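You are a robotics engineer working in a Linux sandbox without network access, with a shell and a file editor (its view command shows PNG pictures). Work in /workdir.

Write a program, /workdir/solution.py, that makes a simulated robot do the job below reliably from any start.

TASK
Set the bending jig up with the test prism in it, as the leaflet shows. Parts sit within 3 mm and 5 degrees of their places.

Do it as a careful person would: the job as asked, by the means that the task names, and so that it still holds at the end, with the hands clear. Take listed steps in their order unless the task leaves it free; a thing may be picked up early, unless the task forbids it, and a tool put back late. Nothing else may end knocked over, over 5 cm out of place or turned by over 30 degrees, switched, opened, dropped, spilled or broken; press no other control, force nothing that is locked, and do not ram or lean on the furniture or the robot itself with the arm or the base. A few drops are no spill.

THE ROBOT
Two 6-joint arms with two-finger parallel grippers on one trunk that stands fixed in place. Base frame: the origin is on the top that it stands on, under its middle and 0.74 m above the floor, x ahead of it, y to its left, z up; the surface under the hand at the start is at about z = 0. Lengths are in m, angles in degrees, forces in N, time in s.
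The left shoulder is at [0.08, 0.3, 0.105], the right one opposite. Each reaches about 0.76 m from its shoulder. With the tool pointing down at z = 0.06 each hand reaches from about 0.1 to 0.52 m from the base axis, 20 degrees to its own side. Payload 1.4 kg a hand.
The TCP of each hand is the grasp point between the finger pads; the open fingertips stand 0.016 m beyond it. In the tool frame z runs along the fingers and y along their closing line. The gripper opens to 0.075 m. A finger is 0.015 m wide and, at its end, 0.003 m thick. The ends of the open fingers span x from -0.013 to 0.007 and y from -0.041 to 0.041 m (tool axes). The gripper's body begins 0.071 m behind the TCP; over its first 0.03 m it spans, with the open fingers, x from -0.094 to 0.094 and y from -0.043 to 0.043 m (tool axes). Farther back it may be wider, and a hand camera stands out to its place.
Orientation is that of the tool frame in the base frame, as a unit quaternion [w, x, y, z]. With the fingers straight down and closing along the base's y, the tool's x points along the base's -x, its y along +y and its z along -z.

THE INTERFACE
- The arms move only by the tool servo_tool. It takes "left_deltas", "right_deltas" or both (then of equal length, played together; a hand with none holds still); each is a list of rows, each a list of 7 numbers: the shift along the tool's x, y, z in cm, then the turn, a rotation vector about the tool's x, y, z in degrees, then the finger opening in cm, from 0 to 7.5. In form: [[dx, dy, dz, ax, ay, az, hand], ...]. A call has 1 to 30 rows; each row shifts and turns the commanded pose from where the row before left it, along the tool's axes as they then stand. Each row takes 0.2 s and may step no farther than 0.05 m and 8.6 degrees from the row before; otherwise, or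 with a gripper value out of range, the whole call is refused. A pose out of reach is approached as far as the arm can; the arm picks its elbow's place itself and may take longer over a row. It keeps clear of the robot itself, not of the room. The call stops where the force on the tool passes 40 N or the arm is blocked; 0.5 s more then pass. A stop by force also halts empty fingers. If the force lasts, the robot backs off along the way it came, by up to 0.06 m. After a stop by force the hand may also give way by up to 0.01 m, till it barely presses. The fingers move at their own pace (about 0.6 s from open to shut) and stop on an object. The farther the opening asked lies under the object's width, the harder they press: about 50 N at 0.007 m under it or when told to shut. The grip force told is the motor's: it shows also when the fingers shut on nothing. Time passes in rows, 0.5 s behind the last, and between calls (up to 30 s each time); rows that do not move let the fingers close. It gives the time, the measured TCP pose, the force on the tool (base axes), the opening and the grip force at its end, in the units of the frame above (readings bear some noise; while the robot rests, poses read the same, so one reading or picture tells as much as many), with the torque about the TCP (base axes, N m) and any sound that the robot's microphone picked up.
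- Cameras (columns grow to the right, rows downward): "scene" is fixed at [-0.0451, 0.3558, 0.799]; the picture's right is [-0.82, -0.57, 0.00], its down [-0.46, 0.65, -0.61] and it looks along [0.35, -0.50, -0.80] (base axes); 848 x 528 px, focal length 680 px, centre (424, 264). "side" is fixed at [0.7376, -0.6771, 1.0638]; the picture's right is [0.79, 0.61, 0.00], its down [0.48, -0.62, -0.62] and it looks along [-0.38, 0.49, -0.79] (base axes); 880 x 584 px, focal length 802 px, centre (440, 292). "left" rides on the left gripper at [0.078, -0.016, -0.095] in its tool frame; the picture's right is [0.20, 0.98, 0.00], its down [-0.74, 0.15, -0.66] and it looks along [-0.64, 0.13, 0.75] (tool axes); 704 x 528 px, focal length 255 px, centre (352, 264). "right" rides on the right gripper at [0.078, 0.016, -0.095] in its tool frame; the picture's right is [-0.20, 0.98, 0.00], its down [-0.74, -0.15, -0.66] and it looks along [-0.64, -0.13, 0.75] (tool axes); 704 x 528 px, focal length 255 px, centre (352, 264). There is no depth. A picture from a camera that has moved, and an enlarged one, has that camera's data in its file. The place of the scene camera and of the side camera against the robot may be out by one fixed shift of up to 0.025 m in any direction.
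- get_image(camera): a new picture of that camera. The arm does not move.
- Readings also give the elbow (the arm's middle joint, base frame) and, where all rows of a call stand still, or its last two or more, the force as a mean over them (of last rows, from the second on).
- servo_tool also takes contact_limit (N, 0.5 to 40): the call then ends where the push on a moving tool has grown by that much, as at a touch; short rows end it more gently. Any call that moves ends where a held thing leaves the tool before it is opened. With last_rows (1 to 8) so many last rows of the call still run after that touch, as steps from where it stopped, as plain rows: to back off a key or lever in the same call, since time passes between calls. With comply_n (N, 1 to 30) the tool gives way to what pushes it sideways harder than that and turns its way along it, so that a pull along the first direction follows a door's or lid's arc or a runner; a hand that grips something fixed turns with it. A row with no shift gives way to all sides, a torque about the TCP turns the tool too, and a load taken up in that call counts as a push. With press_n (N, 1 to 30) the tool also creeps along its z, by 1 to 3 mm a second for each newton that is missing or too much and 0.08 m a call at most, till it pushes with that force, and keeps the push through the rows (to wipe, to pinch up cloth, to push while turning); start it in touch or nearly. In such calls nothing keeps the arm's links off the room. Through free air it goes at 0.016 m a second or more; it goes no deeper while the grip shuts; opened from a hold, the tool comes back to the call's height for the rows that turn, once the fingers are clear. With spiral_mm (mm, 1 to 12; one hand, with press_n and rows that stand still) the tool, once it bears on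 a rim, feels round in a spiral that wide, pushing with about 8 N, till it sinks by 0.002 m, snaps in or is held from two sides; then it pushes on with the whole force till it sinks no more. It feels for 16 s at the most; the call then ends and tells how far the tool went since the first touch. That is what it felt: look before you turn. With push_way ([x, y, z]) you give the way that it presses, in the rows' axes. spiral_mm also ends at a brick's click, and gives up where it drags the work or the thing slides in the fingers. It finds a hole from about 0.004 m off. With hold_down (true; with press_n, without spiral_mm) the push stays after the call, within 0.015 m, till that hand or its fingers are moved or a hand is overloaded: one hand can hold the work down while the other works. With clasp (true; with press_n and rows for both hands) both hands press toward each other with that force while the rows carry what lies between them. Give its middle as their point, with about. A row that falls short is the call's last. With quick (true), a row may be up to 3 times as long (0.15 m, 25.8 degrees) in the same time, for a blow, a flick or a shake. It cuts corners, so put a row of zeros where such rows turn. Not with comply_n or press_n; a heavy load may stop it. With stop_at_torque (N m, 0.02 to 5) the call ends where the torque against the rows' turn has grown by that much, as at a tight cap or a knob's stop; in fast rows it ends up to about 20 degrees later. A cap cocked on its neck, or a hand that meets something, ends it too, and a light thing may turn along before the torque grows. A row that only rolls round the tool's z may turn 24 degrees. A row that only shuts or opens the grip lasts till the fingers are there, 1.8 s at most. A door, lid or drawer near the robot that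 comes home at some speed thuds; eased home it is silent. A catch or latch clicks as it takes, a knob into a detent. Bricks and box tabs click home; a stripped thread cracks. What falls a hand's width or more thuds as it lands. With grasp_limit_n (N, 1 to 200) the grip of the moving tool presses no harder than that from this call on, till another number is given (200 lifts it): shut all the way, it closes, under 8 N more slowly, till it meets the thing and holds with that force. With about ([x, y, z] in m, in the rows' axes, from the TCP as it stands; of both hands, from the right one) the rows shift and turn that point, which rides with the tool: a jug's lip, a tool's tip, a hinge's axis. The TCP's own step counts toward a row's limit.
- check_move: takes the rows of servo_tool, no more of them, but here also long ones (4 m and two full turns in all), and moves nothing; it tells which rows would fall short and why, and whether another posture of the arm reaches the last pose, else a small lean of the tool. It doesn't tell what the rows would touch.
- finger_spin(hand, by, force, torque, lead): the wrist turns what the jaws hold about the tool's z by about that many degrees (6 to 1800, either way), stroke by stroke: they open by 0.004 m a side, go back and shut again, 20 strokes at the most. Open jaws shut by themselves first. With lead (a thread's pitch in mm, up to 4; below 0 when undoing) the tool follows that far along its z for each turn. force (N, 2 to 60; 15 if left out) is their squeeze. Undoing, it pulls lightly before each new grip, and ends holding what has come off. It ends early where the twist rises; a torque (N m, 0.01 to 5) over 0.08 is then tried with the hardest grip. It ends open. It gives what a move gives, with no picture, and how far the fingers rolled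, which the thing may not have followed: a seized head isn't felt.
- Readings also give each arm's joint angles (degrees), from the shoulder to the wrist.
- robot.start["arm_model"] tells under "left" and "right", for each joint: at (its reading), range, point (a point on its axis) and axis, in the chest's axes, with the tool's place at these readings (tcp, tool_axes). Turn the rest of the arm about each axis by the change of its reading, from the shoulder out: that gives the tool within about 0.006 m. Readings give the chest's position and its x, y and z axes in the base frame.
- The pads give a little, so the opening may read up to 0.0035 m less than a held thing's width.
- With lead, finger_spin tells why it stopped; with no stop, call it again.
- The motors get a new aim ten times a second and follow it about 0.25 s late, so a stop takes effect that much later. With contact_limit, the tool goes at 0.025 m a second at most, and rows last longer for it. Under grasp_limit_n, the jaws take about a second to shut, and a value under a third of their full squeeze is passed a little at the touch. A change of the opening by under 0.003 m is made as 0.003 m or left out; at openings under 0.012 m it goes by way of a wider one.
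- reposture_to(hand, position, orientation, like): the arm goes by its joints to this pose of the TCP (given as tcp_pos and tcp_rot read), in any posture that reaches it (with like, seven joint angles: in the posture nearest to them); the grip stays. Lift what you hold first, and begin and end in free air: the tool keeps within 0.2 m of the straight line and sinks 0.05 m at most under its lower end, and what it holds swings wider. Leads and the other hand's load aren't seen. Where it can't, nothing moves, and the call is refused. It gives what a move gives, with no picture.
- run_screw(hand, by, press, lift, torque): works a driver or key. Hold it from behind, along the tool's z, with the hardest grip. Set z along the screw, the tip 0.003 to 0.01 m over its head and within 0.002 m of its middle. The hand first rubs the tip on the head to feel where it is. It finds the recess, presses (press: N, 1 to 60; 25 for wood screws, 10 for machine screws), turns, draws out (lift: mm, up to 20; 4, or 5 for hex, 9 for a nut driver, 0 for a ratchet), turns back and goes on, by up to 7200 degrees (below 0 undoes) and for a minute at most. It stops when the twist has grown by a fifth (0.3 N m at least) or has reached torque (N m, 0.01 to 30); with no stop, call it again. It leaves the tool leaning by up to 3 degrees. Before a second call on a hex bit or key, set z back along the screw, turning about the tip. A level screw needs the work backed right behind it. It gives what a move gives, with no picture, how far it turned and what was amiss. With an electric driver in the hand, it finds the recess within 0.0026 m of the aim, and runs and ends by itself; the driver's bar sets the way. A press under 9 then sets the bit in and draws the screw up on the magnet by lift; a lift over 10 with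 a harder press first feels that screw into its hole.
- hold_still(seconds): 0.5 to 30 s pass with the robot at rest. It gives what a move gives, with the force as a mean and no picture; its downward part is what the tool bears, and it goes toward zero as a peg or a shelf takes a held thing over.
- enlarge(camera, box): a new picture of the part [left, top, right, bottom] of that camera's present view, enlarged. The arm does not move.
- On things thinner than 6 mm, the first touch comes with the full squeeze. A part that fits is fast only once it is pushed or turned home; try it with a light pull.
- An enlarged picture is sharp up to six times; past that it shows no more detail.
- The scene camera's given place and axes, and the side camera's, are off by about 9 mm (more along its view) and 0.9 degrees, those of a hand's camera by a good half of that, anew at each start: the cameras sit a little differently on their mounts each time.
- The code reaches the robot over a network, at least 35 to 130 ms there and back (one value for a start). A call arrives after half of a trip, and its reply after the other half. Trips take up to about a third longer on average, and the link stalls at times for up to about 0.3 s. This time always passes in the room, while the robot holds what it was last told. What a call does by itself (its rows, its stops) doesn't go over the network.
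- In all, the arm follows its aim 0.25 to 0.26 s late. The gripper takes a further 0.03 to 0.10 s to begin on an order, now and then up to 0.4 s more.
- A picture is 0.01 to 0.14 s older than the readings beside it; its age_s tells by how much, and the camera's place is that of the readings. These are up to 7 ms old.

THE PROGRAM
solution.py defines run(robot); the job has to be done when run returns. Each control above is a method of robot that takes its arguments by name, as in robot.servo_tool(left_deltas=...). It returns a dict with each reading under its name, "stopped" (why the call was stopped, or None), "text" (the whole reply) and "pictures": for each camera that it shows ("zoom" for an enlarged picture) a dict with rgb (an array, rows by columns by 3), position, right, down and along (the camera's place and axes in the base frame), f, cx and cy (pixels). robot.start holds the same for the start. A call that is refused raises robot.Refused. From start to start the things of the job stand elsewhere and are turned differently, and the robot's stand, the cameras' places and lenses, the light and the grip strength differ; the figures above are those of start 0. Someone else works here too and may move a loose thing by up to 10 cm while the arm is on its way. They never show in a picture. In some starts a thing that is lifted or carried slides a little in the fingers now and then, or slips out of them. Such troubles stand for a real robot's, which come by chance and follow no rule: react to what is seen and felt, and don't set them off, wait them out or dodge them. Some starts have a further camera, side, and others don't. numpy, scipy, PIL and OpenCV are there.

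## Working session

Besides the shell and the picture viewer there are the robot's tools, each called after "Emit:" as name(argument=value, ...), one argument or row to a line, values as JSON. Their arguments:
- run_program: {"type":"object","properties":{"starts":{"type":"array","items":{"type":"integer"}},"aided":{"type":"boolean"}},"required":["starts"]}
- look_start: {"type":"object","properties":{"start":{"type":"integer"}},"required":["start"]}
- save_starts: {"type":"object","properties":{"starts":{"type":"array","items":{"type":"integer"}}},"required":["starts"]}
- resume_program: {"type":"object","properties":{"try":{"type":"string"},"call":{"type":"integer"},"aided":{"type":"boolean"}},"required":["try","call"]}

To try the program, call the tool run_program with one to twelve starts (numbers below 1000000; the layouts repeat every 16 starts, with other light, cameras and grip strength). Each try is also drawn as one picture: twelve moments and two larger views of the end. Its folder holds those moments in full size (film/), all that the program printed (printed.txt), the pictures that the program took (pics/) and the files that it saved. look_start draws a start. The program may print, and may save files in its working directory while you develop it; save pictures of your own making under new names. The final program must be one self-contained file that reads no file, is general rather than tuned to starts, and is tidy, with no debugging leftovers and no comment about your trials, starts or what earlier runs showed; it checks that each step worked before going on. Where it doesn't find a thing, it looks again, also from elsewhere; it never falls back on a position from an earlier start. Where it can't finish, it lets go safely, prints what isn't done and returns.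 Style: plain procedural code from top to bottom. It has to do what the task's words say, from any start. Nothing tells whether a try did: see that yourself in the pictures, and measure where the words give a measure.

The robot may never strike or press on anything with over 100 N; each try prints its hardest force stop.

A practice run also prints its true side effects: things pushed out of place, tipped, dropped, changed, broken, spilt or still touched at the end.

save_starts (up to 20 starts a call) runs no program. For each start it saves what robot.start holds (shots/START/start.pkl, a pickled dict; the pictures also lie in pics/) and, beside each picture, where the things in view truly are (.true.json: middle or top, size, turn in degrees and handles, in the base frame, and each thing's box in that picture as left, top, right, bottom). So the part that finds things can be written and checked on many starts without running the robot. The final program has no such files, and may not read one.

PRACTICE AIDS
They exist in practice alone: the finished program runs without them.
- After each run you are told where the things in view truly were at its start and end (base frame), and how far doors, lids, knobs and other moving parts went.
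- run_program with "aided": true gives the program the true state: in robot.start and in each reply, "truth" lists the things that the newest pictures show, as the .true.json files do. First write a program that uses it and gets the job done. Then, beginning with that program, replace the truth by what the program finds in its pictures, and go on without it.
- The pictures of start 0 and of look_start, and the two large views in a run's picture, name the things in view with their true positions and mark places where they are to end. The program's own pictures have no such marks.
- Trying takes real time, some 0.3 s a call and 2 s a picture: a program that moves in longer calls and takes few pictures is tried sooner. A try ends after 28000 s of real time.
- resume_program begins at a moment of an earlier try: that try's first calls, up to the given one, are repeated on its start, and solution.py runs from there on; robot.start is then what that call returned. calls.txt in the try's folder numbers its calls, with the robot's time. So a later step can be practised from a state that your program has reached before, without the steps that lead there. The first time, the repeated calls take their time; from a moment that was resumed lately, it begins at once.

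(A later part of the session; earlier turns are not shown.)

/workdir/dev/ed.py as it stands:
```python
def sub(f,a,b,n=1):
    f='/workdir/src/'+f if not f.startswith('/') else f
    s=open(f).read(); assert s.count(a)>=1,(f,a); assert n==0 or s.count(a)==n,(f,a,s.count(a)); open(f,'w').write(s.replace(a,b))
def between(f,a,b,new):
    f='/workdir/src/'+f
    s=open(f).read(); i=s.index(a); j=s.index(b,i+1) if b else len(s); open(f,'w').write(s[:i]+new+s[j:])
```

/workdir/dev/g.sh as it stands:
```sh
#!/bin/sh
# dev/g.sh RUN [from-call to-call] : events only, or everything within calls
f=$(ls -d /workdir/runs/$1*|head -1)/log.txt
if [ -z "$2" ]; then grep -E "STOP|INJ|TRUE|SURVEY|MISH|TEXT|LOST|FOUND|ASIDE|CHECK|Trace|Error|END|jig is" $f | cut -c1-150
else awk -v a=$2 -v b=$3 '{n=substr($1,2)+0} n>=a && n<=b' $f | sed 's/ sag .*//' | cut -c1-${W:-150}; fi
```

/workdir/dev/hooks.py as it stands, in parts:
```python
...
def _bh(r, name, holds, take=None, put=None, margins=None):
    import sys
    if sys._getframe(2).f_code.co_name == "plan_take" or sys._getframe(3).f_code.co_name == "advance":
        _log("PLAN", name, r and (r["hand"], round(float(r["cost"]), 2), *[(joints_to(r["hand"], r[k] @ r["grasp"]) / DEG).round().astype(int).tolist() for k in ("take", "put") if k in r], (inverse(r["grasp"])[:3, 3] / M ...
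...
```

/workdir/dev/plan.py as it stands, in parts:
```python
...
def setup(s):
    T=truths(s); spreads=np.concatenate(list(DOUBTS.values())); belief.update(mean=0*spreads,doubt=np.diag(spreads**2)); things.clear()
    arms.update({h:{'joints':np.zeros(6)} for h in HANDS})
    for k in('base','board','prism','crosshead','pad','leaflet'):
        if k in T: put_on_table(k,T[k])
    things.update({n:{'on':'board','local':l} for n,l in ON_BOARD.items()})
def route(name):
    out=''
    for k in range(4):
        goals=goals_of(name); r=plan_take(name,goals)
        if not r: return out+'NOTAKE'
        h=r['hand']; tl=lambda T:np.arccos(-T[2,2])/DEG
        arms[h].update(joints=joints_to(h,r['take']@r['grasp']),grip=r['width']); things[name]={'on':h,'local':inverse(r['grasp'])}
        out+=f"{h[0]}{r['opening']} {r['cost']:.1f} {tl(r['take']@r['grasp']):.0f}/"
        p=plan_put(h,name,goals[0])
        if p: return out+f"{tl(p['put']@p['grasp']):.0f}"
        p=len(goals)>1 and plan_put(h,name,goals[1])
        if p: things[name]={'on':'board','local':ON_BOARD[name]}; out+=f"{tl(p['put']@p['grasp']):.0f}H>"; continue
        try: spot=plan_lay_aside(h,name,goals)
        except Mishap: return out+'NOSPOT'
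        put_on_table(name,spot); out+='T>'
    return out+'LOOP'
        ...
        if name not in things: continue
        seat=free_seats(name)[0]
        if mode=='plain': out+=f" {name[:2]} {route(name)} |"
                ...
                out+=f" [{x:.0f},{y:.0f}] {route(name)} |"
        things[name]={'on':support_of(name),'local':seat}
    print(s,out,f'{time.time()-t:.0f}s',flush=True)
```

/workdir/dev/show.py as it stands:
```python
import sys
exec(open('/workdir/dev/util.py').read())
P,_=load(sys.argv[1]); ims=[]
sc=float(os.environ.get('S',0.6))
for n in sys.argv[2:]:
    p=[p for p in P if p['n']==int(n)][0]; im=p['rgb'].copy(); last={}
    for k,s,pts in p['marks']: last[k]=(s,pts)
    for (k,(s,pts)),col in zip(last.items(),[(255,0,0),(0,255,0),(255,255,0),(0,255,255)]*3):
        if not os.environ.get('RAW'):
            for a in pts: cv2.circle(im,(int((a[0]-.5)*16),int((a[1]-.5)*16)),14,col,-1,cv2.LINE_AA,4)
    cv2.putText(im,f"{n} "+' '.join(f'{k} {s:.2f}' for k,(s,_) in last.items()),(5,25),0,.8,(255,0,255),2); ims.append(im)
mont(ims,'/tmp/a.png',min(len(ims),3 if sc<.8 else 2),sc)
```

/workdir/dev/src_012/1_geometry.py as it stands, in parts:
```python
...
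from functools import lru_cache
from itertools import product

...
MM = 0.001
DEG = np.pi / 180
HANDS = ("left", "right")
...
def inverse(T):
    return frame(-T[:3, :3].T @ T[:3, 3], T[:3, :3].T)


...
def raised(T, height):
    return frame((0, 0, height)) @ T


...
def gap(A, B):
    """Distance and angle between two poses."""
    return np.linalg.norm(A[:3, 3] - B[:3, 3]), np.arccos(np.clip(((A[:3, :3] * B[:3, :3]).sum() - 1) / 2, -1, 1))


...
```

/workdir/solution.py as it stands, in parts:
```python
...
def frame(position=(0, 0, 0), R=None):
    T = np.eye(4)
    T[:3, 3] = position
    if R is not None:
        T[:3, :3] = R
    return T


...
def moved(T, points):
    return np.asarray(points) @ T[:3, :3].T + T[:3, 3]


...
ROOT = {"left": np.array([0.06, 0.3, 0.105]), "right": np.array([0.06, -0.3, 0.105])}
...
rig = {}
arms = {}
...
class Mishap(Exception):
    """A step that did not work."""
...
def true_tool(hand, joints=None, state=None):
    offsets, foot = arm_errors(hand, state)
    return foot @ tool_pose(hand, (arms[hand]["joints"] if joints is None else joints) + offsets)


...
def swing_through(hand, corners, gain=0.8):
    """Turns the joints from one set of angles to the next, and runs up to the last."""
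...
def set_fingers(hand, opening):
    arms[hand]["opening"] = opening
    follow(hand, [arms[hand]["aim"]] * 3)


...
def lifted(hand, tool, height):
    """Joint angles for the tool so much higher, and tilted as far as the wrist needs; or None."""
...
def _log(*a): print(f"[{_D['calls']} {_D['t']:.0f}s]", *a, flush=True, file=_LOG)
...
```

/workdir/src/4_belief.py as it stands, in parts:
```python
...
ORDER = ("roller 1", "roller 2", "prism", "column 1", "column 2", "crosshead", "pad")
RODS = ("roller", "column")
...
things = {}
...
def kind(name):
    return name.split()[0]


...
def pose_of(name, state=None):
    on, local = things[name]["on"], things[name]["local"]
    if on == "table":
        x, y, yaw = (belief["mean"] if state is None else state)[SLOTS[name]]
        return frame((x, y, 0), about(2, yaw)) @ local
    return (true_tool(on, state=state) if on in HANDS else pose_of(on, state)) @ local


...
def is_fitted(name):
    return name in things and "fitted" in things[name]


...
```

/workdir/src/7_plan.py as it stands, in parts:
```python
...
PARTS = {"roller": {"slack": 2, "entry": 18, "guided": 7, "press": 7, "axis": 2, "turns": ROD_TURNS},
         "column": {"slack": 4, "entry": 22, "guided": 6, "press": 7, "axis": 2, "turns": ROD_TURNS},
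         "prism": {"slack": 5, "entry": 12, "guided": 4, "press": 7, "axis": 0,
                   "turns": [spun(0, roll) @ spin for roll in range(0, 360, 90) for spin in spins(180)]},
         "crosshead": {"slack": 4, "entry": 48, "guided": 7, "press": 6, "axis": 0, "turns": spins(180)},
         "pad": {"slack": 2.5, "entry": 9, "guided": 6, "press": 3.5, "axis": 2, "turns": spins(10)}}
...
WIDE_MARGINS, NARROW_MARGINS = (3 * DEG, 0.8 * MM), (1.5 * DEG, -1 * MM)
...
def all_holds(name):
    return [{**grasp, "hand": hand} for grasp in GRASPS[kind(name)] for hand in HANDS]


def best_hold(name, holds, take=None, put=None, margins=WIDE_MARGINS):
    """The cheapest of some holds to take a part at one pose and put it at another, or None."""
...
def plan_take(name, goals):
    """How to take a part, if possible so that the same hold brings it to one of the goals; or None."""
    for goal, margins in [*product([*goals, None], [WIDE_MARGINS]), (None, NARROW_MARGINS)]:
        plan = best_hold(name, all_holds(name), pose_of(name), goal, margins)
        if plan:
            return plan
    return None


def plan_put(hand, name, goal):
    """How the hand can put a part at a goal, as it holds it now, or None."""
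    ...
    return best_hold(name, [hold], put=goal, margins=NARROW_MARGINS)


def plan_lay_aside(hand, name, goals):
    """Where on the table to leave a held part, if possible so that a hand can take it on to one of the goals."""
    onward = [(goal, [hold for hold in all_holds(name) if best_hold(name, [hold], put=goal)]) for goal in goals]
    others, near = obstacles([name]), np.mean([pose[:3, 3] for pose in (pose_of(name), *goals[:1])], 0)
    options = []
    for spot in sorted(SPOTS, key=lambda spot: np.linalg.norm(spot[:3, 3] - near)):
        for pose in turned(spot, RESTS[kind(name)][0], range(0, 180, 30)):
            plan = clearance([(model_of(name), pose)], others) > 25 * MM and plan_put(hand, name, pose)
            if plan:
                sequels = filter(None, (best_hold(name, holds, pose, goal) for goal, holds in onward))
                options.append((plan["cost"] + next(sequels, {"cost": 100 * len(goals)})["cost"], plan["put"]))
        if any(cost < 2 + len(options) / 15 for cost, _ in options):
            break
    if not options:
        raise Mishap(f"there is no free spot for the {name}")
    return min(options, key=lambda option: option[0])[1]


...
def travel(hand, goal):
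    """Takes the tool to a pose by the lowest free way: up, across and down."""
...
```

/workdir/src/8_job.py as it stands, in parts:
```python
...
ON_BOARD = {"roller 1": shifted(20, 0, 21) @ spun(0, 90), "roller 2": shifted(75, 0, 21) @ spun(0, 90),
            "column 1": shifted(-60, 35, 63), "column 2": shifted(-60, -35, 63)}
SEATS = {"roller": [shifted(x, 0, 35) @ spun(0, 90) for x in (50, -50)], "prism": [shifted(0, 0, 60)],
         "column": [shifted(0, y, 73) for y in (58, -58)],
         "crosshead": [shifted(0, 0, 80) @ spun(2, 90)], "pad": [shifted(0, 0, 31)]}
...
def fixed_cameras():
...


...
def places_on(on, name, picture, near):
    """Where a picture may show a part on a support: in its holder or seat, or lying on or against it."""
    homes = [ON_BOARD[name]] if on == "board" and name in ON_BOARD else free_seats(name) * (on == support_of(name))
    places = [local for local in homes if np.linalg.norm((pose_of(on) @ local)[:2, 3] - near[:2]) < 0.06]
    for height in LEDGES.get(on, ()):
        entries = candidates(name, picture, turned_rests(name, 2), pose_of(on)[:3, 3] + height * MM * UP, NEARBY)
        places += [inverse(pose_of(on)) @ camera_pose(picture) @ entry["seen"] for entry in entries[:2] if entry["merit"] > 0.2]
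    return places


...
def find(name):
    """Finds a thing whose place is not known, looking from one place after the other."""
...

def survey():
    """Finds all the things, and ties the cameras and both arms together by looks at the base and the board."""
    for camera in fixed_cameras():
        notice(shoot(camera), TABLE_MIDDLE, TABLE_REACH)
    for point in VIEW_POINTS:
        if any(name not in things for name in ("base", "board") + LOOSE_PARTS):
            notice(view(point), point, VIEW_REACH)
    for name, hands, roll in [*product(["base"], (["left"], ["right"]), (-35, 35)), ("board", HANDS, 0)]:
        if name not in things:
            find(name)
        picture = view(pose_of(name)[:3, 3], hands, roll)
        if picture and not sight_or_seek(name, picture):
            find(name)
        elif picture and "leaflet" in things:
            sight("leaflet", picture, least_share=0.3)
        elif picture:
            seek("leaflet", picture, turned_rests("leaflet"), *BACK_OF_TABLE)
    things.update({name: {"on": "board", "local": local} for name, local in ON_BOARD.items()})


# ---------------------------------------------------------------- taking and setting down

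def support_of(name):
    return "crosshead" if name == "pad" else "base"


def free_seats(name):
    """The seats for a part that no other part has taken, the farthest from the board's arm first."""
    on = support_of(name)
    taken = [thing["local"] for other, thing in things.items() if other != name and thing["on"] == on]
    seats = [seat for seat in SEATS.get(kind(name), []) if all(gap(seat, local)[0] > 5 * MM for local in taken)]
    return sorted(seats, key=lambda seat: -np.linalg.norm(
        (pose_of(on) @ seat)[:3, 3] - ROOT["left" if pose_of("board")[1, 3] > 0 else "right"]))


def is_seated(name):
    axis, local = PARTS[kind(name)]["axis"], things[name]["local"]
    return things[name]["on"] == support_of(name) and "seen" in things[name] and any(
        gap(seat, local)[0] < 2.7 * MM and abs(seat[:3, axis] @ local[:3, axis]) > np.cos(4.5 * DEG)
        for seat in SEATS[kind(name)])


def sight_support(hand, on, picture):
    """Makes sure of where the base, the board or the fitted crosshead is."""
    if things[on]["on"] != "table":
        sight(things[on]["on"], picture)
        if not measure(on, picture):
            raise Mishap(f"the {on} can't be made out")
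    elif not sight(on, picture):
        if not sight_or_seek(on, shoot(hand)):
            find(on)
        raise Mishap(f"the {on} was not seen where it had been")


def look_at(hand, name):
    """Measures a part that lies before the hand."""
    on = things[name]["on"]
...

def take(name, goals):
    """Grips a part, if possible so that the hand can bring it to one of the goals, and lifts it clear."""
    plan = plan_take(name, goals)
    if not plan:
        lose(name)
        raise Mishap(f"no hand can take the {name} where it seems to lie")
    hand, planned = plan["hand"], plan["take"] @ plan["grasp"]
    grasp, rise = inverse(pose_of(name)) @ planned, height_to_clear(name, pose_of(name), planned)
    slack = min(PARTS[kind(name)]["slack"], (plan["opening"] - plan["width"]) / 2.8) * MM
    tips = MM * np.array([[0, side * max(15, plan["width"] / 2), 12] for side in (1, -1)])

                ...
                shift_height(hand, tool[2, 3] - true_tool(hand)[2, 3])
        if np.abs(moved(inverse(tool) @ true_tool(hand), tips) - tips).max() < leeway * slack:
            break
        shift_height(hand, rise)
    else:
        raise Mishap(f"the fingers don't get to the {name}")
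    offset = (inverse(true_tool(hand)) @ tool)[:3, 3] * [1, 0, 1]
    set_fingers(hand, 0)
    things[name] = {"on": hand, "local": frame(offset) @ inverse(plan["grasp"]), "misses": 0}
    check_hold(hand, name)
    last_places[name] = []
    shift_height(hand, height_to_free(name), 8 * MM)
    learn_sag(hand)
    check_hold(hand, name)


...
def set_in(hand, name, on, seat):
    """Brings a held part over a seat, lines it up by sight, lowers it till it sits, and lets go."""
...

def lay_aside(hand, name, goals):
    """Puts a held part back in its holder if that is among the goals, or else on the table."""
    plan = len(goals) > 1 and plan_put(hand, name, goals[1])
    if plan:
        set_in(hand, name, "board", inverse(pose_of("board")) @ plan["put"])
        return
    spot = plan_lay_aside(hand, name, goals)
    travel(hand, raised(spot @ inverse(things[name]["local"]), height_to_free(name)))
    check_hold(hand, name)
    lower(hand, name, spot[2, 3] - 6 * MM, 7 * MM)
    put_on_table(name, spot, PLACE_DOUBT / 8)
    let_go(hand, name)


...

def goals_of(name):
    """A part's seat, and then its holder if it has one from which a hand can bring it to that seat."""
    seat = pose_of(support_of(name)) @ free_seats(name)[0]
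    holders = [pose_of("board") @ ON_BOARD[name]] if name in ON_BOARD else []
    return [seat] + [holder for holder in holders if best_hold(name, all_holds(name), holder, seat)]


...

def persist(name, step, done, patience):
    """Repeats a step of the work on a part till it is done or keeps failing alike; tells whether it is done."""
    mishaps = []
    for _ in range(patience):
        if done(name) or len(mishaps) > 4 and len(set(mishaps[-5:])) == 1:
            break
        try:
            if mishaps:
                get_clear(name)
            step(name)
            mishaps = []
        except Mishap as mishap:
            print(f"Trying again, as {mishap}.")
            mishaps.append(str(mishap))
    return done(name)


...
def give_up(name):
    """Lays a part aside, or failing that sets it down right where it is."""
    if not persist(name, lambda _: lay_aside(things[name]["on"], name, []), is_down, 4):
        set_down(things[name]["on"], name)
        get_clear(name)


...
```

```bash
cd /workdir; python3 - <<'E'
exec(open('/workdir/dev/ed.py').read())
between('8_job.py','def free_seats(','def sight_support(','''def is_seated(name):
    axis, local, seat = PARTS[kind(name)]["axis"], things[name]["local"], seats[name]
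    return (things[name]["on"] == support_of(name) and "seen" in things[name] and gap(seat, local)[0] < 2.7 * MM
            and abs(seat[:3, axis] @ local[:3, axis]) > np.cos(4.5 * DEG))


def homes(name):
    """A part's seat, its holder, and its twin's seat while that is empty, as (support, pose on it) pairs."""
    twins = [other for other in ORDER if other != name and kind(other) == kind(name) and not is_fitted(other)]
    return ([(support_of(name), seats[name])] + [("board", ON_BOARD[name]) for _ in range(name in ON_BOARD)]
            + [("base", seats[twin]) for twin in twins])


def stations(name):
    """A part's seat, then its other homes from which a hand can bring it there; as (support, pose in the world)."""
    (on, seat), *others = [(on, pose_of(on) @ local) for on, local in homes(name)]
    yield on, seat
    yield from ((on, pose) for on, pose in others if best_hold(name, all_holds(name), pose, seat))


''')
sub('8_job.py','''    homes = [ON_BOARD[name]] if on == "board" and name in ON_BOARD else free_seats(name) * (on == support_of(name))
    places = [local for local in homes if np.linalg.norm((pose_of(on) @ local)[:2, 3] - near[:2]) < 0.06]
''','''    places = [local for support, local in homes(name)
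              if support == on and np.linalg.norm((pose_of(on) @ local)[:2, 3] - near[:2]) < 0.06]
''')
sub('8_job.py','''"pad")

''','''"pad")
seats = {}

''')
sub('8_job.py','''for name, local in ON_BOARD.items()})
''','''for name, local in ON_BOARD.items()})


def allot_seats():
    """Gives each part its seat; the first of two twins gets the one farther from the board."""
    board = (inverse(pose_of("base")) @ pose_of("board"))[:3, 3]
    for name in ORDER:
        choice = sorted(SEATS[kind(name)], key=lambda seat: -np.linalg.norm(seat[:3, 3] - board))
        seats[name] = choice[name.endswith("2")]
''')
sub('8_job.py','''        survey()
''','''        survey()
        allot_seats()
''')
sub('8_job.py','''def take(name, goals):
    """Grips a part, if possible so that the hand can bring it to one of the goals, and lifts it clear."""
    plan = plan_take(name, goals)''','''def take(name):
    """Grips a part, if possible so that the hand can bring it to one of its stations, and lifts it clear."""
    plan = plan_take(name, (pose for _, pose in stations(name)))''')
sub('7_plan.py','''    for goal, margins in [*product([*goals, None], [WIDE_MARGINS]), (None, NARROW_MARGINS)]:
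        plan = best_hold(name, all_holds(name), pose_of(name), goal, margins)
        if plan:
            return plan
    return None
''','''    holds, pose = all_holds(name), pose_of(name)
    return (next(filter(None, (best_hold(name, holds, pose, goal) for goal in goals)), None)
            or best_hold(name, holds, pose) or best_hold(name, holds, pose, margins=NARROW_MARGINS))
''')
sub('7_plan.py','np.mean([pose[:3, 3] for pose in (pose_of(name), *goals[:1])], 0)','(pose_of(name)[:3, 3] + goals[0][:3, 3]) / 2')
sub('7_plan.py','{"cost": 100 * len(goals)}','{"cost": 100}')
between('8_job.py','def lay_aside(','    travel(hand, raised(spot','''def lay_aside(hand, name):
    spot = plan_lay_aside(hand, name, [pose for _, pose in stations(name)])
''')
between('8_job.py','def goals_of(','def persist(','''def put(name):
    """Puts a held part in the first station that the hand can reach, or else on the table.

    After three tries at its seat it is put elsewhere, to be taken anew.
    """
    hand, tries = things[name]["on"], things[name]["tries"]
    things[name]["tries"] += 1
    for on, pose in islice(stations(name), tries // 3, None):
        plan = plan_put(hand, name, pose)
        if plan:
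            set_in(hand, name, on, inverse(pose_of(on)) @ plan["put"])
            return
    lay_aside(hand, name)


def advance(name):
    """Takes the step that the part's state calls for."""
    if name not in things:
        find(name)
    elif is_seated(name):
        things[name]["fitted"] = True
    elif things[name]["on"] in HANDS:
        put(name)
    else:
        take(name)


''')
sub('8_job.py','"misses": 0}','"tries": 0}')
sub('8_job.py','lambda _: lay_aside(things[name]["on"], name, []), is_down, 4)','put, is_down, 6)')
sub('8_job.py','"""Lays a part aside, or failing that sets it down right where it is."""','"""Puts a held part away, or failing that sets it down right where it is."""')
sub('1_geometry.py','import product','import islice, product')
sub('/workdir/dev/hooks.py','''    if sys._getframe(2).f_code.co_name == "plan_take" or sys._getframe(3).f_code.co_name == "advance":''','''    if "plan_take" in (sys._getframe(2).f_code.co_name, sys._getframe(3).f_code.co_name) or sys._getframe(3).f_code.co_name == "put":''')
f='/workdir/dev/plan.py'
sub(f,"    things.update({n:{'on':'board','local':l} for n,l in ON_BOARD.items()})\n","    things.update({n:{'on':'board','local':l} for n,l in ON_BOARD.items()}); allot_seats()\n")
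sub(f,"goals=goals_of(name); r=plan_take(name,goals)","r=plan_take(name,(p for _,p in stations(name)))")
s=open(f).read(); i=s.index("        p=plan_put(h,name,goals[0])"); j=s.index("        except Mishap")
s=s[:i]+'''        for j,(on,pose) in enumerate(stations(name)):
            p=plan_put(h,name,pose)
            if p: break
        if p:
            out+=f"{tl(p['put']@p['grasp']):.0f}"
            if j==0: return out
            things[name]={'on':on,'local':inverse(pose_of(on))@pose}; out+=on+'>'; continue
        try: spot=plan_lay_aside(h,name,[p for _,p in stations(name)])
'''+s[j:]
s=s.replace("seat=free_seats(name)[0]","seat=seats[name]").replace("'local':seat}","'local':seat,'fitted':1}")
open(f,'w').write(s)
E
grep -n "seats = {}" -B3 src/8_job.py; export OMP_NUM_THREADS=1 OPENBLAS_NUM_THREADS=1; seq 0 15 | xargs -P 2 -n 8 python3 dev/plan.py plain | sort -n
```

```text
9-VIEW_REACH = (0.2, 0.2)
10-LEDGES = {"board": (8, 19), "base": (18, 32, 48)}
11-BIG_THINGS, LOOSE_PARTS = ("leaflet", "base", "board"), ("crosshead", "prism", "pad")
12:seats = {}
0  ro r24 0.1 0/0 | ro r24 0.0 0/0 | pr l64 0.2 5/5 | co r40 0.1 10/10 | co r40 0.1 10/10 | cr r56 2.6 45/45 | pa l58 0.6 20/20 | 2s
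1  ro r24 0.2 0/10 | ro r24 0.1 0/0 | pr l64 0.4 5/5 | co r40 0.5 20/20 | co r40 0.5 20/20 | cr l56 1.4 15/15 | pa l58 0.5 20/20 | 2s
2  ro r24 0.1 10/10 | ro r24 0.1 10/10 | pr l64 0.1 5/5 | co r40 0.7 20/20 | co r40 0.3 10/10 | cr l56 1.6 30/30 | pa l58 0.5 20/20 | 2s
3  ro r24 0.0 0/0 | ro r24 0.0 0/0 | pr l64 0.2 10/10 | co r40 0.5 20/20 | co r40 0.1 10/10 | cr l56 0.0 5/T>r56 1.8 35/35 | pa l58 0.5 20/20 | 2s
4  ro r24 1.9 30/31base>l24 0.5 20/20 | ro r24 1.9 30/31 | pr l64 0.8 15/15 | co l40 2.7 40/40 | co r40 2.0 40/40 | cr l56 0.9 25/25 | pa l58 0.9 20/20 | 6s
5  ro r24 0.1 0/0 | ro r24 0.1 0/0 | pr r64 0.1 5/5 | co r40 0.1 10/10 | co r40 0.1 10/10 | cr l56 0.5 20/20 | pa l58 0.5 20/20 | 1s
6  ro r24 0.3 0/10 | ro r24 0.1 0/0 | pr l64 0.6 20/20 | co r40 0.6 20/20 | co r40 0.5 20/20 | cr l56 0.9 25/25 | pa l58 0.5 20/20 | 2s
7  ro r24 0.1 0/0 | ro r24 0.1 0/0 | pr l64 0.2 0/0 | co r40 0.1 10/10 | co r40 0.1 10/10 | cr l56 0.4 10/10 | pa l58 0.2 10/10 | 2s
8  ro r24 1.2 30/30 | ro r24 0.0 0/T>l24 1.2 0/10 | pr l64 0.0 0/T>l64 0.2 10/10 | co l40 2.0 40/40 | co r40 1.1 30/30 | cr l56 0.0 0/T>r56 2.5 45/45 | pa l58 0.5 20/20 | 19s
9  ro r24 0.0 0/0 | ro r24 0.1 10/0 | pr l64 0.4 15/15 | co r40 0.5 20/20 | co r40 0.1 10/10 | cr l56 1.5 30/30 | pa l58 0.5 20/20 | 1s
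10  ro r24 0.1 0/0 | ro r24 0.3 10/10 | pr r64 0.3 15/15 | co r40 0.5 20/20 | co r40 0.2 10/10 | cr l56 1.6 35/35 | pa l58 1.1 30/30 | 1s
11  ro r24 0.2 10/10 | ro r24 0.1 0/10 | pr l64 0.2 0/0 | co r40 1.1 30/30 | co r40 0.4 10/10 | cr l56 2.5 20/20 | pa l58 0.1 10/10 | 2s
12  ro r24 0.1 10/10 | ro r24 0.2 10/10 | pr l64 1.9 25/25 | co r40 1.1 20/20 | co r40 0.5 20/20 | cr l56 0.6 15/15 | pa r58 0.3 10/10 | 2s
13  ro r24 0.0 0/0 | ro r24 0.0 0/0 | pr l64 0.0 0/0 | co r40 0.5 20/20 | co r40 0.1 10/10 | cr r56 0.3 15/15 | pa l58 0.1 10/10 | 1s
14  ro r24 0.3 0/10 | ro r24 0.2 0/0 | pr l64 0.4 5/5 | co r40 0.5 20/20 | co r40 0.5 20/20 | cr l56 1.9 35/35 | pa l58 0.5 20/20 | 2s
15  ro r24 0.2 10/10 | ro r24 0.1 0/10 | pr l64 0.1 0/0 | co r40 0.5 20/20 | co r40 0.1 10/10 | cr l56 0.0 5/T>r56 2.1 40/40 | pa l58 0.1 10/10 | 3s
```

```bash
cd /workdir; python3 - <<'E'
exec(open('/workdir/dev/ed.py').read())
sub('8_job.py','''the one farther from the board."""
    board = (inverse(pose_of("base")) @ pose_of("board"))[:3, 3]
''','''the one farther from the arm beside the board."""
    foot = moved(inverse(pose_of("base")), ROOT["left" if pose_of("board")[1, 3] > 0 else "right"])
''')
sub('8_job.py','seat[:3, 3] - board))','seat[:3, 3] - foot))')
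E
cat > dev/drop.py <<'E'


# ======== injected drops
_rng = np.random.default_rng(int(_time.time() * 1000) % 100000)
_todo = {"roller 1": 1, "roller 2": 1, "column 1": 1, "column 2": 1, "prism": 1, "crosshead": 1, "pad": 1}
_take = take
_NAMES = {"roller": "support roller", "column": "guide column", "prism": "test prism", "crosshead": "crosshead", "pad": "pressure pad"}
def take(name):
    _take(name)
    hand = things[name]["on"]
    if hand in HANDS and _todo.get(name):
        _todo[name] -= 1
        a = _rng.uniform(0, 6.28); r = _rng.uniform(3, 12) * MM
        swing_through(hand, [lifted(hand, frame((r * np.cos(a), r * np.sin(a), 0)) @ true_tool(hand), _rng.uniform(3, 20) * MM)])
        _log("INJECT", name, (pose_of(name)[:3, 3] / MM).round())
        set_fingers(hand, min(75, arms[hand]["grip"] + 5)); set_fingers(hand, 0)
        for c in [hand] + fixed_cameras():
            r = rig["robot"].get_image(camera=c)
            hit = [t for t in r.get("truth") or [] if t["name"] == _NAMES[kind(name)]]
            if len(hit) >= 1 + (kind(name) in RODS): break
        _log("TRUE", [((np.array(t["centre"]) / MM).round().astype(int).tolist(), t["yaw"], t["tilt"]) for t in hit])
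        raise Mishap("injected drop")
E
export OMP_NUM_THREADS=1 OPENBLAS_NUM_THREADS=1; python3 dev/plan.py plain 4 8 ; ./build.sh; cat dev/drop.py >> solution.py
```

```text
4  ro r24 1.9 30/31base>l24 0.5 20/20 | ro r24 1.9 30/31 | pr l64 0.8 15/15 | co l40 2.7 40/40 | co r40 2.0 40/40 | cr l56 0.9 25/25 | pa l58 0.9 20/20 | 6s
8  ro r24 2.1 40/40 | ro r24 1.2 30/30 | pr l64 0.0 0/T>l64 0.2 10/10 | co l40 2.0 40/40 | co r40 1.1 30/30 | cr l56 0.0 0/T>r56 2.5 45/45 | pa l58 0.5 20/20 | 3s
1847 solution.py
```

Emit:
run_program(
  starts=[1,2,4,5],
  aided=true,
)

```text
start 1: the program ran to its end; ended at 1372 s after 549 calls; force stops 0; side effects: none; picture: runs/014_start1/film.png
truly, at the start (base frame, m): bending jig base middle [0.342, -0.003, 0.026], turned 30.0 degrees; support roller middle [0.425, -0.31, 0.021], turned -114.0 degrees; guide column middle [0.426, -0.223, 0.063], turned -114.0 degrees; support roller middle [0.403, -0.361, 0.021], turned -114.0 degrees; guide column middle [0.49, -0.251, 0.063], turned -114.0 degrees; test prism middle [0.356, 0.369, 0.02], turned 127.0 degrees; crosshead middle [0.503, 0.256, 0.019], turned 177.0 degrees; pressure pad middle [0.15, 0.08, 0.011], turned 132.0 degrees; jig parts board middle [0.434, -0.292, 0.016], turned -114.0 degrees; leaflet middle [0.694, -0.032, 0.133], turned -88.0 degrees
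truly, at the end (base frame, m): bending jig base middle [0.342, -0.003, 0.026], turned 30.0 degrees; support roller middle [0.385, 0.022, 0.035], turned -150.0 degrees; guide column middle [0.425, -0.223, 0.063], turned -111.0 degrees; support roller middle [0.299, -0.028, 0.035], turned 30.0 degrees; guide column middle [0.489, -0.252, 0.063], turned -99.0 degrees; test prism middle [0.317, 0.045, 0.065], turned -150.0 degrees; crosshead middle [0.503, 0.256, 0.019], turned 177.0 degrees; pressure pad middle [0.15, 0.08, 0.011], turned 132.0 degrees
Trying again, as injected drop.
Trying again, as injected drop.
Trying again, as injected drop.
Trying again, as injected drop.
Trying again, as the base was not seen where it had been.
Trying again, as the base was not seen where it had been.
Trying again, as the base was not seen where it had been.
Trying again, as the column 1 has slid in the fingers.
Trying again, as the base was not seen where it had been.
Trying again, as the base was not seen where it had been.
Trying again, as the base was not seen where it had been.
Trying again, as the base was not seen where it had been.
Trying again, as the base was not seen where it had been.
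Trying again, as the base was not seen where it had been.
Trying again, as the base was not seen where it had been.
Trying again, as the base was not seen where it had been.
Trying again, as the base was not seen where it had been.
Trying again, as the column 1 has slid in the fingers.
Trying again, as the base was not seen where it had been.
Trying again, as the base was not seen where it had been.
Trying again, as the base was not seen where it had been.
Not fitted: column 1, column 2, crosshead, pad.

start 2: the program ran to its end; ended at 892 s after 387 calls; force stops 0; side effects: none; picture: runs/014_start2/film.png
truly, at the start (base frame, m): bending jig base middle [0.345, 0.016, 0.026], turned -21.0 degrees; support roller middle [0.49, -0.319, 0.021], turned -92.0 degrees; guide column middle [0.458, -0.238, 0.063], turned -92.0 degrees; support roller middle [0.488, -0.374, 0.021], turned -92.0 degrees; guide column middle [0.528, -0.241, 0.063], turned -92.0 degrees; test prism middle [0.342, 0.309, 0.02], turned 0.0 degrees; crosshead middle [0.4, 0.207, 0.019], turned 101.0 degrees; pressure pad middle [0.531, 0.28, 0.011], turned 21.0 degrees; jig parts board middle [0.491, -0.299, 0.016], turned -92.0 degrees; leaflet middle [0.7, -0.005, 0.133], turned -89.0 degrees
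truly, at the end (base frame, m): bending jig base middle [0.345, 0.016, 0.026], turned -21.0 degrees; guide column middle [0.325, -0.038, 0.073], turned -48.0 degrees; support roller middle [0.298, 0.034, 0.035], turned -20.0 degrees; guide column middle [0.366, 0.07, 0.073], turned -102.0 degrees; test prism middle [0.345, 0.016, 0.06], turned -21.0 degrees; crosshead middle [0.346, 0.017, 0.099], turned -21.0 degrees; pressure pad middle [0.347, 0.018, 0.129], turned 63.0 degrees
Trying again, as injected drop.
Trying again, as injected drop.
Trying again, as injected drop.
Trying again, as the prism has slid in the fingers.
Trying again, as the prism has slid in the fingers.
Trying again, as injected drop.
Trying again, as injected drop.
Trying again, as the column 2 is not where it should be.
Trying again, as injected drop.
Trying again, as the left arm did not get to its place.
Trying again, as injected drop.
Trying again, as no hand can take the pad where it seems to lie.
Trying again, as no hand can take the pad where it seems to lie.
The jig is set up.

start 4: the program ran to its end; ended at 913 s after 384 calls; force stops 0; side effects: none; picture: runs/014_start4/film.png
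truly, at the start (base frame, m): bending jig base middle [0.49, 0.105, 0.026], turned -92.0 degrees; support roller middle [0.345, -0.3, 0.021], turned -80.0 degrees; guide column middle [0.297, -0.227, 0.063], turned -80.0 degrees; support roller middle [0.354, -0.354, 0.021], turned -80.0 degrees; guide column middle [0.366, -0.215, 0.063], turned -80.0 degrees; test prism middle [0.335, 0.127, 0.02], turned -103.0 degrees; crosshead middle [0.311, -0.048, 0.019], turned 159.0 degrees; pressure pad middle [0.299, 0.281, 0.011], turned 63.0 degrees; jig parts board middle [0.342, -0.28, 0.016], turned -80.0 degrees; leaflet middle [0.731, 0.001, 0.133], turned -88.0 degrees
truly, at the end (base frame, m): bending jig base middle [0.49, 0.105, 0.026], turned -92.0 degrees; support roller middle [0.492, 0.155, 0.035], turned 80.0 degrees; guide column middle [0.432, 0.107, 0.073], turned -63.0 degrees; support roller middle [0.489, 0.056, 0.035], turned -92.0 degrees; guide column middle [0.548, 0.103, 0.073], turned -98.0 degrees; test prism middle [0.489, 0.106, 0.06], turned 88.0 degrees; crosshead middle [0.49, 0.105, 0.099], turned -92.0 degrees; pressure pad middle [0.491, 0.107, 0.129], turned -3.0 degrees
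Trying again, as injected drop.
Trying again, as injected drop.
Trying again, as injected drop.
Trying again, as the prism has slid in the fingers.
Trying again, as injected drop.
Trying again, as the column 1 has slid in the fingers.
Trying again, as the column 1 has slid in the fingers.
Trying again, as the board was not seen where it had been.
Trying again, as injected drop.
Trying again, as the column 2 has slid in the fingers.
Trying again, as injected drop.
Trying again, as injected drop.
Trying again, as no hand can take the pad where it seems to lie.
Trying again, as no hand can take the pad where it seems to lie.
Trying again, as the pad is not where it should be.
The jig is set up.

start 5: the program ran to its end; ended at 657 s after 311 calls; force stops 0; side effects: none; picture: runs/014_start5/film.png
truly, at the start (base frame, m): bending jig base middle [0.245, -0.071, 0.026], turned 178.0 degrees; support roller middle [0.29, -0.402, 0.021], turned -76.0 degrees; guide column middle [0.237, -0.333, 0.063], turned -76.0 degrees; support roller middle [0.304, -0.456, 0.021], turned -76.0 degrees; guide column middle [0.305, -0.316, 0.063], turned -77.0 degrees; test prism middle [0.151, 0.121, 0.02], turned 117.0 degrees; crosshead middle [0.358, 0.154, 0.019], turned -115.0 degrees; pressure pad middle [0.435, 0.252, 0.011], turned 75.0 degrees; jig parts board middle [0.286, -0.383, 0.016], turned -76.0 degrees; leaflet middle [0.582, -0.169, 0.133], turned -78.0 degrees
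truly, at the end (base frame, m): bending jig base middle [0.245, -0.071, 0.026], turned 178.0 degrees; guide column middle [0.243, -0.129, 0.073], turned -22.0 degrees; support roller middle [0.196, -0.07, 0.035], turned -2.0 degrees; guide column middle [0.247, -0.013, 0.073], turned -15.0 degrees; test prism middle [0.244, -0.07, 0.06], turned -2.0 degrees; crosshead middle [0.245, -0.072, 0.099], turned 178.0 degrees; pressure pad middle [0.245, -0.071, 0.129], turned 76.0 degrees; jig parts board middle [0.286, -0.383, 0.016], turned -76.0 degrees
Trying again, as injected drop.
Trying again, as the roller 1 is not where it should be.
Trying again, as injected drop.
Trying again, as injected drop.
Trying again, as injected drop.
Trying again, as the column 1 has slid in the fingers.
Trying again, as injected drop.
Trying again, as the column 2 has slid in the fingers.
Trying again, as the crosshead is not where it should be.
Trying again, as the left arm was stopped: stopped in row 10 (left hand): the held thing left the tool; the commanded pose is now the measured one.
Trying again, as injected drop.
Trying again, as injected drop.
Trying again, as no hand can take the pad where it seems to lie.
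Trying again, as no hand can take the pad where it seems to lie.
The jig is set up.
```

```bash
cd /workdir; sed -i 's|ls -d /workdir/runs/$1\*|ls -d /workdir/runs/$1* \| sort|' dev/g.sh; dev/g.sh 014_start1 | head -36
```

```text
[31 94s] SURVEY {'leaflet': [713, -71], 'crosshead': [500, 302], 'prism': [348, 412], 'pad': [510, 241], 'board': [452, -229], 'base': [355, 52]}
[40 111s] INJECT roller 1 [ 444. -249.   69.]
[43 114s] TRUE [([427, -311, 21], -114.0, 30), ([403, -361, 21], -114.0, 0)]
[43 114s] MISHAP injected drop
[43 114s] LOST roller 1 [ 444. -248.   68.]
[45 116s] FOUND roller 1 board [ 445. -248.   19.] z [ 0.92 -0.38  0.04] # 18
[73 166s] CHECK roller 1 [-0.4  0.2 -0.1] 2.0
[83 186s] INJECT roller 2 [ 430. -306.   61.]
[86 189s] TRUE [([384, 22, 35], -150.0, 30), ([399, -360, 21], -114.0, 28)]
[86 189s] MISHAP injected drop
[86 189s] LOST roller 2 [ 429. -306.   60.]
[88 190s] FOUND roller 2 board [ 430. -309.   21.] z [ 0.93 -0.36 -0.06] # 28
[108 231s] CHECK roller 2 [0.2 0.3 0. ] 1.4
[121 270s] INJECT prism [346. 397.  56.]
[124 272s] TRUE [([350, 351, 20], 125.0, 0)]
[124 272s] MISHAP injected drop
[124 272s] LOST prism [344. 396.  56.]
[126 274s] FOUND prism table [346. 391.  20.] z [0. 0. 1.] # 37
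[146 316s] CHECK prism [-0.8 -0.9 -0.4] 0.4
[157 348s] INJECT column 1 [ 509. -200.  107.]
[160 351s] TRUE [([426, -223, 63], -114.0, 0), ([487, -255, 87], -110.0, 4)]
[160 351s] MISHAP injected drop
[179 396s] FOUND base table [362.  19.   0.] z [0. 0. 1.] # 57
[179 396s] MISHAP the base was not seen where it had been
[198 453s] FOUND base table [361.  18.   0.] z [0. 0. 1.] # 68
[198 453s] MISHAP the base was not seen where it had been
[217 509s] FOUND base table [361.  18.   0.] z [0. 0. 1.] # 79
[217 509s] MISHAP the base was not seen where it had been
[220 526s] MISHAP the column 1 has slid in the fingers
[264 614s] FOUND base table [361.  18.   0.] z [0. 0. 1.] # 98
[264 614s] MISHAP the base was not seen where it had been
[283 669s] FOUND base table [361.  18.   0.] z [0. 0. 1.] # 109
[283 669s] MISHAP the base was not seen where it had been
[302 726s] FOUND base table [361.  18.   0.] z [0. 0. 1.] # 120
[302 726s] MISHAP the base was not seen where it had been
[341 814s] FOUND base table [361.  17.   0.] z [0. 0. 1.] # 137
```

```bash
cd /workdir; dev/g.sh 014_start1 130 166 | grep -v "fit.*finger" | cut -c1-130; S=0.6 python3 dev/show.py 014_start1 42 43 44 45 46 47 48 49 50
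```

```text
[130 289s]   shift l z=27 err [0.3 0.1 1.3] 0.2 F [-1. -0.  1.] w=64.3
[131 289s]   fit #39 left f356 prism s=0.72 sh=1.00 chi=1 [ 0.6 -0.8  0. ] [-0.  -0.1 -0.2]
[131 289s]   fit #39 left f356 prism s=0.72 sh=1.00 chi=0 [ 0.7 -0.7 -0.1] [ 0.4 -0.2 -0.3]
[132 291s]   fingers left 0 39.800000000000004 58.1
[133 292s]   shift l z=59 err [ -3.2  -1.6 -10.8] 1.7 F [ 1. -0. -8.] w=39.8
[133 292s] PLAN prism ('left', 0.25, [-43, 31, 76, 70, -3, -73], [-2.0, 0.0, 8.0], 0)
[135 300s]   swing l z=101 err [ 0.   3.3 -0.9] 0.9 F [-1.  0. -3.] w=39.8
[136 300s]   fit #40 left f371 base s=0.82 sh=0.43 chi=7 [-4.2 -4.   1. ] [-0.1  0.4 -0.9]
[136 300s]   fit #40 left f371 base s=0.81 sh=0.43 chi=2 [-4.2 -4.   1. ] [-0.1  0.4 -0.9]
[136 300s]   fit #40 left f371 prism s=0.79 sh=1.00 chi=0 [ 0.3 -0.1  1.1] [ 0.2 -0.2  0. ]
[136 300s]   fit #40 left f371 prism s=0.80 sh=0.92 chi=1 [ 0.3 -0.3  1.3] [-0.4 -0.1  0.1]
[136 300s]   SEAT prism [ 5.4  7.  31.8] [ 1.1 -1.1  1.3]
[137 304s]   swing l z=84 err [ 0.1  2.8 -3.5] 0.9 F [-0. -1. -5.] w=39.8
[138 306s]   swing l z=84 err [ 0.1  0.7 -1.7] 0.3 F [-5.  5. -8.] w=39.8
[139 306s]   fit #41 left f370 base s=0.80 sh=0.43 chi=4 [ 1.5  0.7 -0.2] [ 0.3  0.1 -0.1]
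[139 306s]   fit #41 left f370 base s=0.80 sh=0.43 chi=0 [ 1.5  0.7 -0.2] [ 0.3  0.1 -0.1]
[139 306s]   fit #41 left f370 prism s=0.83 sh=1.00 chi=0 [-0.  0.  0.] [0.1 0.  0. ]
[139 306s]   fit #41 left f370 prism s=0.83 sh=1.00 chi=0 [-0.  0.  0.] [0.1 0.  0. ]
[139 306s]   SEAT prism [-1.1 -0.1 15.6] [ 0.1 -0.1 -0.1]
[140 309s]   shift l z=73 err [0.4 0.4 1.8] 0.2 F [-6.  5. -5.] w=39.8
[141 310s]   shift l z=66 err [0.6 0.1 2.1] 0.2 F [-0. -1. -3.] w=39.8
[142 311s]   shift l z=64 err [ 0.6 -1.   3.2] 0.3 F [ 3. -4.  0.] w=39.8
[143 311s]   fit #42 left f370 base s=0.84 sh=0.43 chi=3 [-0.9 -1.4  0.6] [-0.1  0.  -0.2]
[143 311s]   fit #42 left f370 base s=0.84 sh=0.43 chi=0 [-0.9 -1.4  0.6] [-0.1  0.  -0.2]
[143 311s]   fit #42 left f370 prism s=0.76 sh=0.99 chi=0 [-0. -0.  0.] [ 0.1 -0.  -0. ]
[143 311s]   fit #42 left f370 prism s=0.76 sh=0.99 chi=0 [-0. -0.  0.] [ 0.1 -0.  -0. ]
[143 311s]   SEAT prism [-0.8 -0.7 -0.6] [-0.1  0.1 -0.3]
[144 314s]   fingers left 52 51.8 0.1
[145 316s]   shift l z=105 err [ 1.5 -4.   9.2] 1.5 F [ 0. -1. -2.] w=51.8
[146 316s]   fit #43 left f388 base s=0.83 sh=0.61 chi=1 [-1.3  0.2 -0.5] [ 0.1  0.1 -0.1]
[146 316s]   fit #43 left f388 base s=0.83 sh=0.61 chi=0 [-1.3  0.2 -0.5] [ 0.1  0.1 -0.1]
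[146 316s]   fit #43 left f388 prism s=0.87 sh=0.99 chi=1 [-0.8 -0.9 -0.4] [-0.2  0.3 -0.3]
[146 316s] CHECK prism [-0.8 -0.9 -0.4] 0.4
[146 316s] PLAN column 1 ('right', 0.5, [8, 25, 81, 53, 2, 1], [55, 23, 80, 55, 0, -4], [7.0, 0.0, 32.0], 40)
[148 328s]   swing l z=242 err [ 1.  -1.1  4. ] 1.2 F [ 3. -0.  2.] w=51.8
[150 337s]   swing r z=155 err [-0.5  0.8  0.3] 0.4 F [-2. -1.  1.] w=39.6
[151 337s]   fit #44 right f449 board s=0.71 sh=0.36 chi=1 [1.2 0.  0. ] [-0.1  0.  -0.1]
[151 337s]   fit #44 right f449 board s=0.72 sh=0.36 chi=0 [ 1.3 -0.   0.3] [-0.3  0.3  0.1]
[151 337s]   fit #44 right f449 column s=0.81 sh=0.77 chi=0 [-0.4  0.9 -0. ] [ 0.5  0.3 -0. ]
[152 340s]   swing r z=145 err [-0.5  1.7  0.9] 0.3 F [-4. -1. -0.] w=39.6
[153 342s]   shift r z=96 err [0.3 1.1 0.4] 0.3 F [6. 1. 2.] w=39.6
[154 342s]   fit #45 right f406 board s=0.79 sh=0.36 chi=1 [0.4 0.4 0.4] [0.  0.2 0.2]
[154 342s]   fit #45 right f406 board s=0.79 sh=0.36 chi=0 [0.5 0.4 0.4] [-0.1  0.3  0.3]
[154 342s]   fit #45 right f406 column s=0.89 sh=0.77 chi=0 [-0.3  0.5 -0. ] [-0.4 -0.2  0. ]
[155 343s]   fingers right 0 13.0 58.5
[156 346s]   shift r z=132 err [-0.5  0.9  0.6] 0.4 F [ 1. -1. -2.] w=12.9
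[157 348s]   swing r z=139 err [-0.6 -0.7  1.5] 0.2 F [-5. -2.  1.] w=12.9
[157 348s] INJECT column 1 [ 509. -200.  107.]
[158 350s]   fingers right 19 18.9 0.0
[159 351s]   fingers right 0 13.0 58.4
[160 351s] TRUE [([426, -223, 63], -114.0, 0), ([487, -255, 87], -110.0, 4)]
[160 351s] MISHAP injected drop
[160 351s] PLAN column 1 ('right', 0.25, [55, 23, 80, 55, 0, -4], [7.0, 0.0, 33.0], 0)
[161 358s]   swing r z=140 err [-2.9 30.3 -0.3] 6.4 F [-1.  4.  1.] w=12.9
[162 358s]   fit #46 right f369 base s=0.33 sh=0.40 chi=4 [ 2.   0.4 -1.3] [0.1 0.3 0.3]
[162 358s]   cand #46 right base [(0.24, [350, 34, 0])]
[162 358s]   fit #46 right f369 base s=0.33 sh=0.40 chi=1 [ 1.9  0.4 -1.2] [0.  0.5 0.3]
[163 358s]   fit #47 right f255 base s=0.36 sh=0.42 chi=4 [ 2.2  0.4 -1.4] [-0.   0.3  0.3]
[163 358s]   cand #47 right base [(0.27, [350, 34, 0])]
[163 358s]   fit #47 right f255 base s=0.36 sh=0.42 chi=1 [ 2.1  0.3 -1.3] [-0.1  0.5  0.4]
[164 358s]   cand #48 right base [(0.3, [348, -62, 0]), (0.28, [333, -52, 0]), (0.15, [323, -67, 0])]
[165 358s]   cand #49 right base [(0.31, [348, -62, 0]), (0.29, [333, -52, 0]), (0.15, [333, -47, 0])]
```

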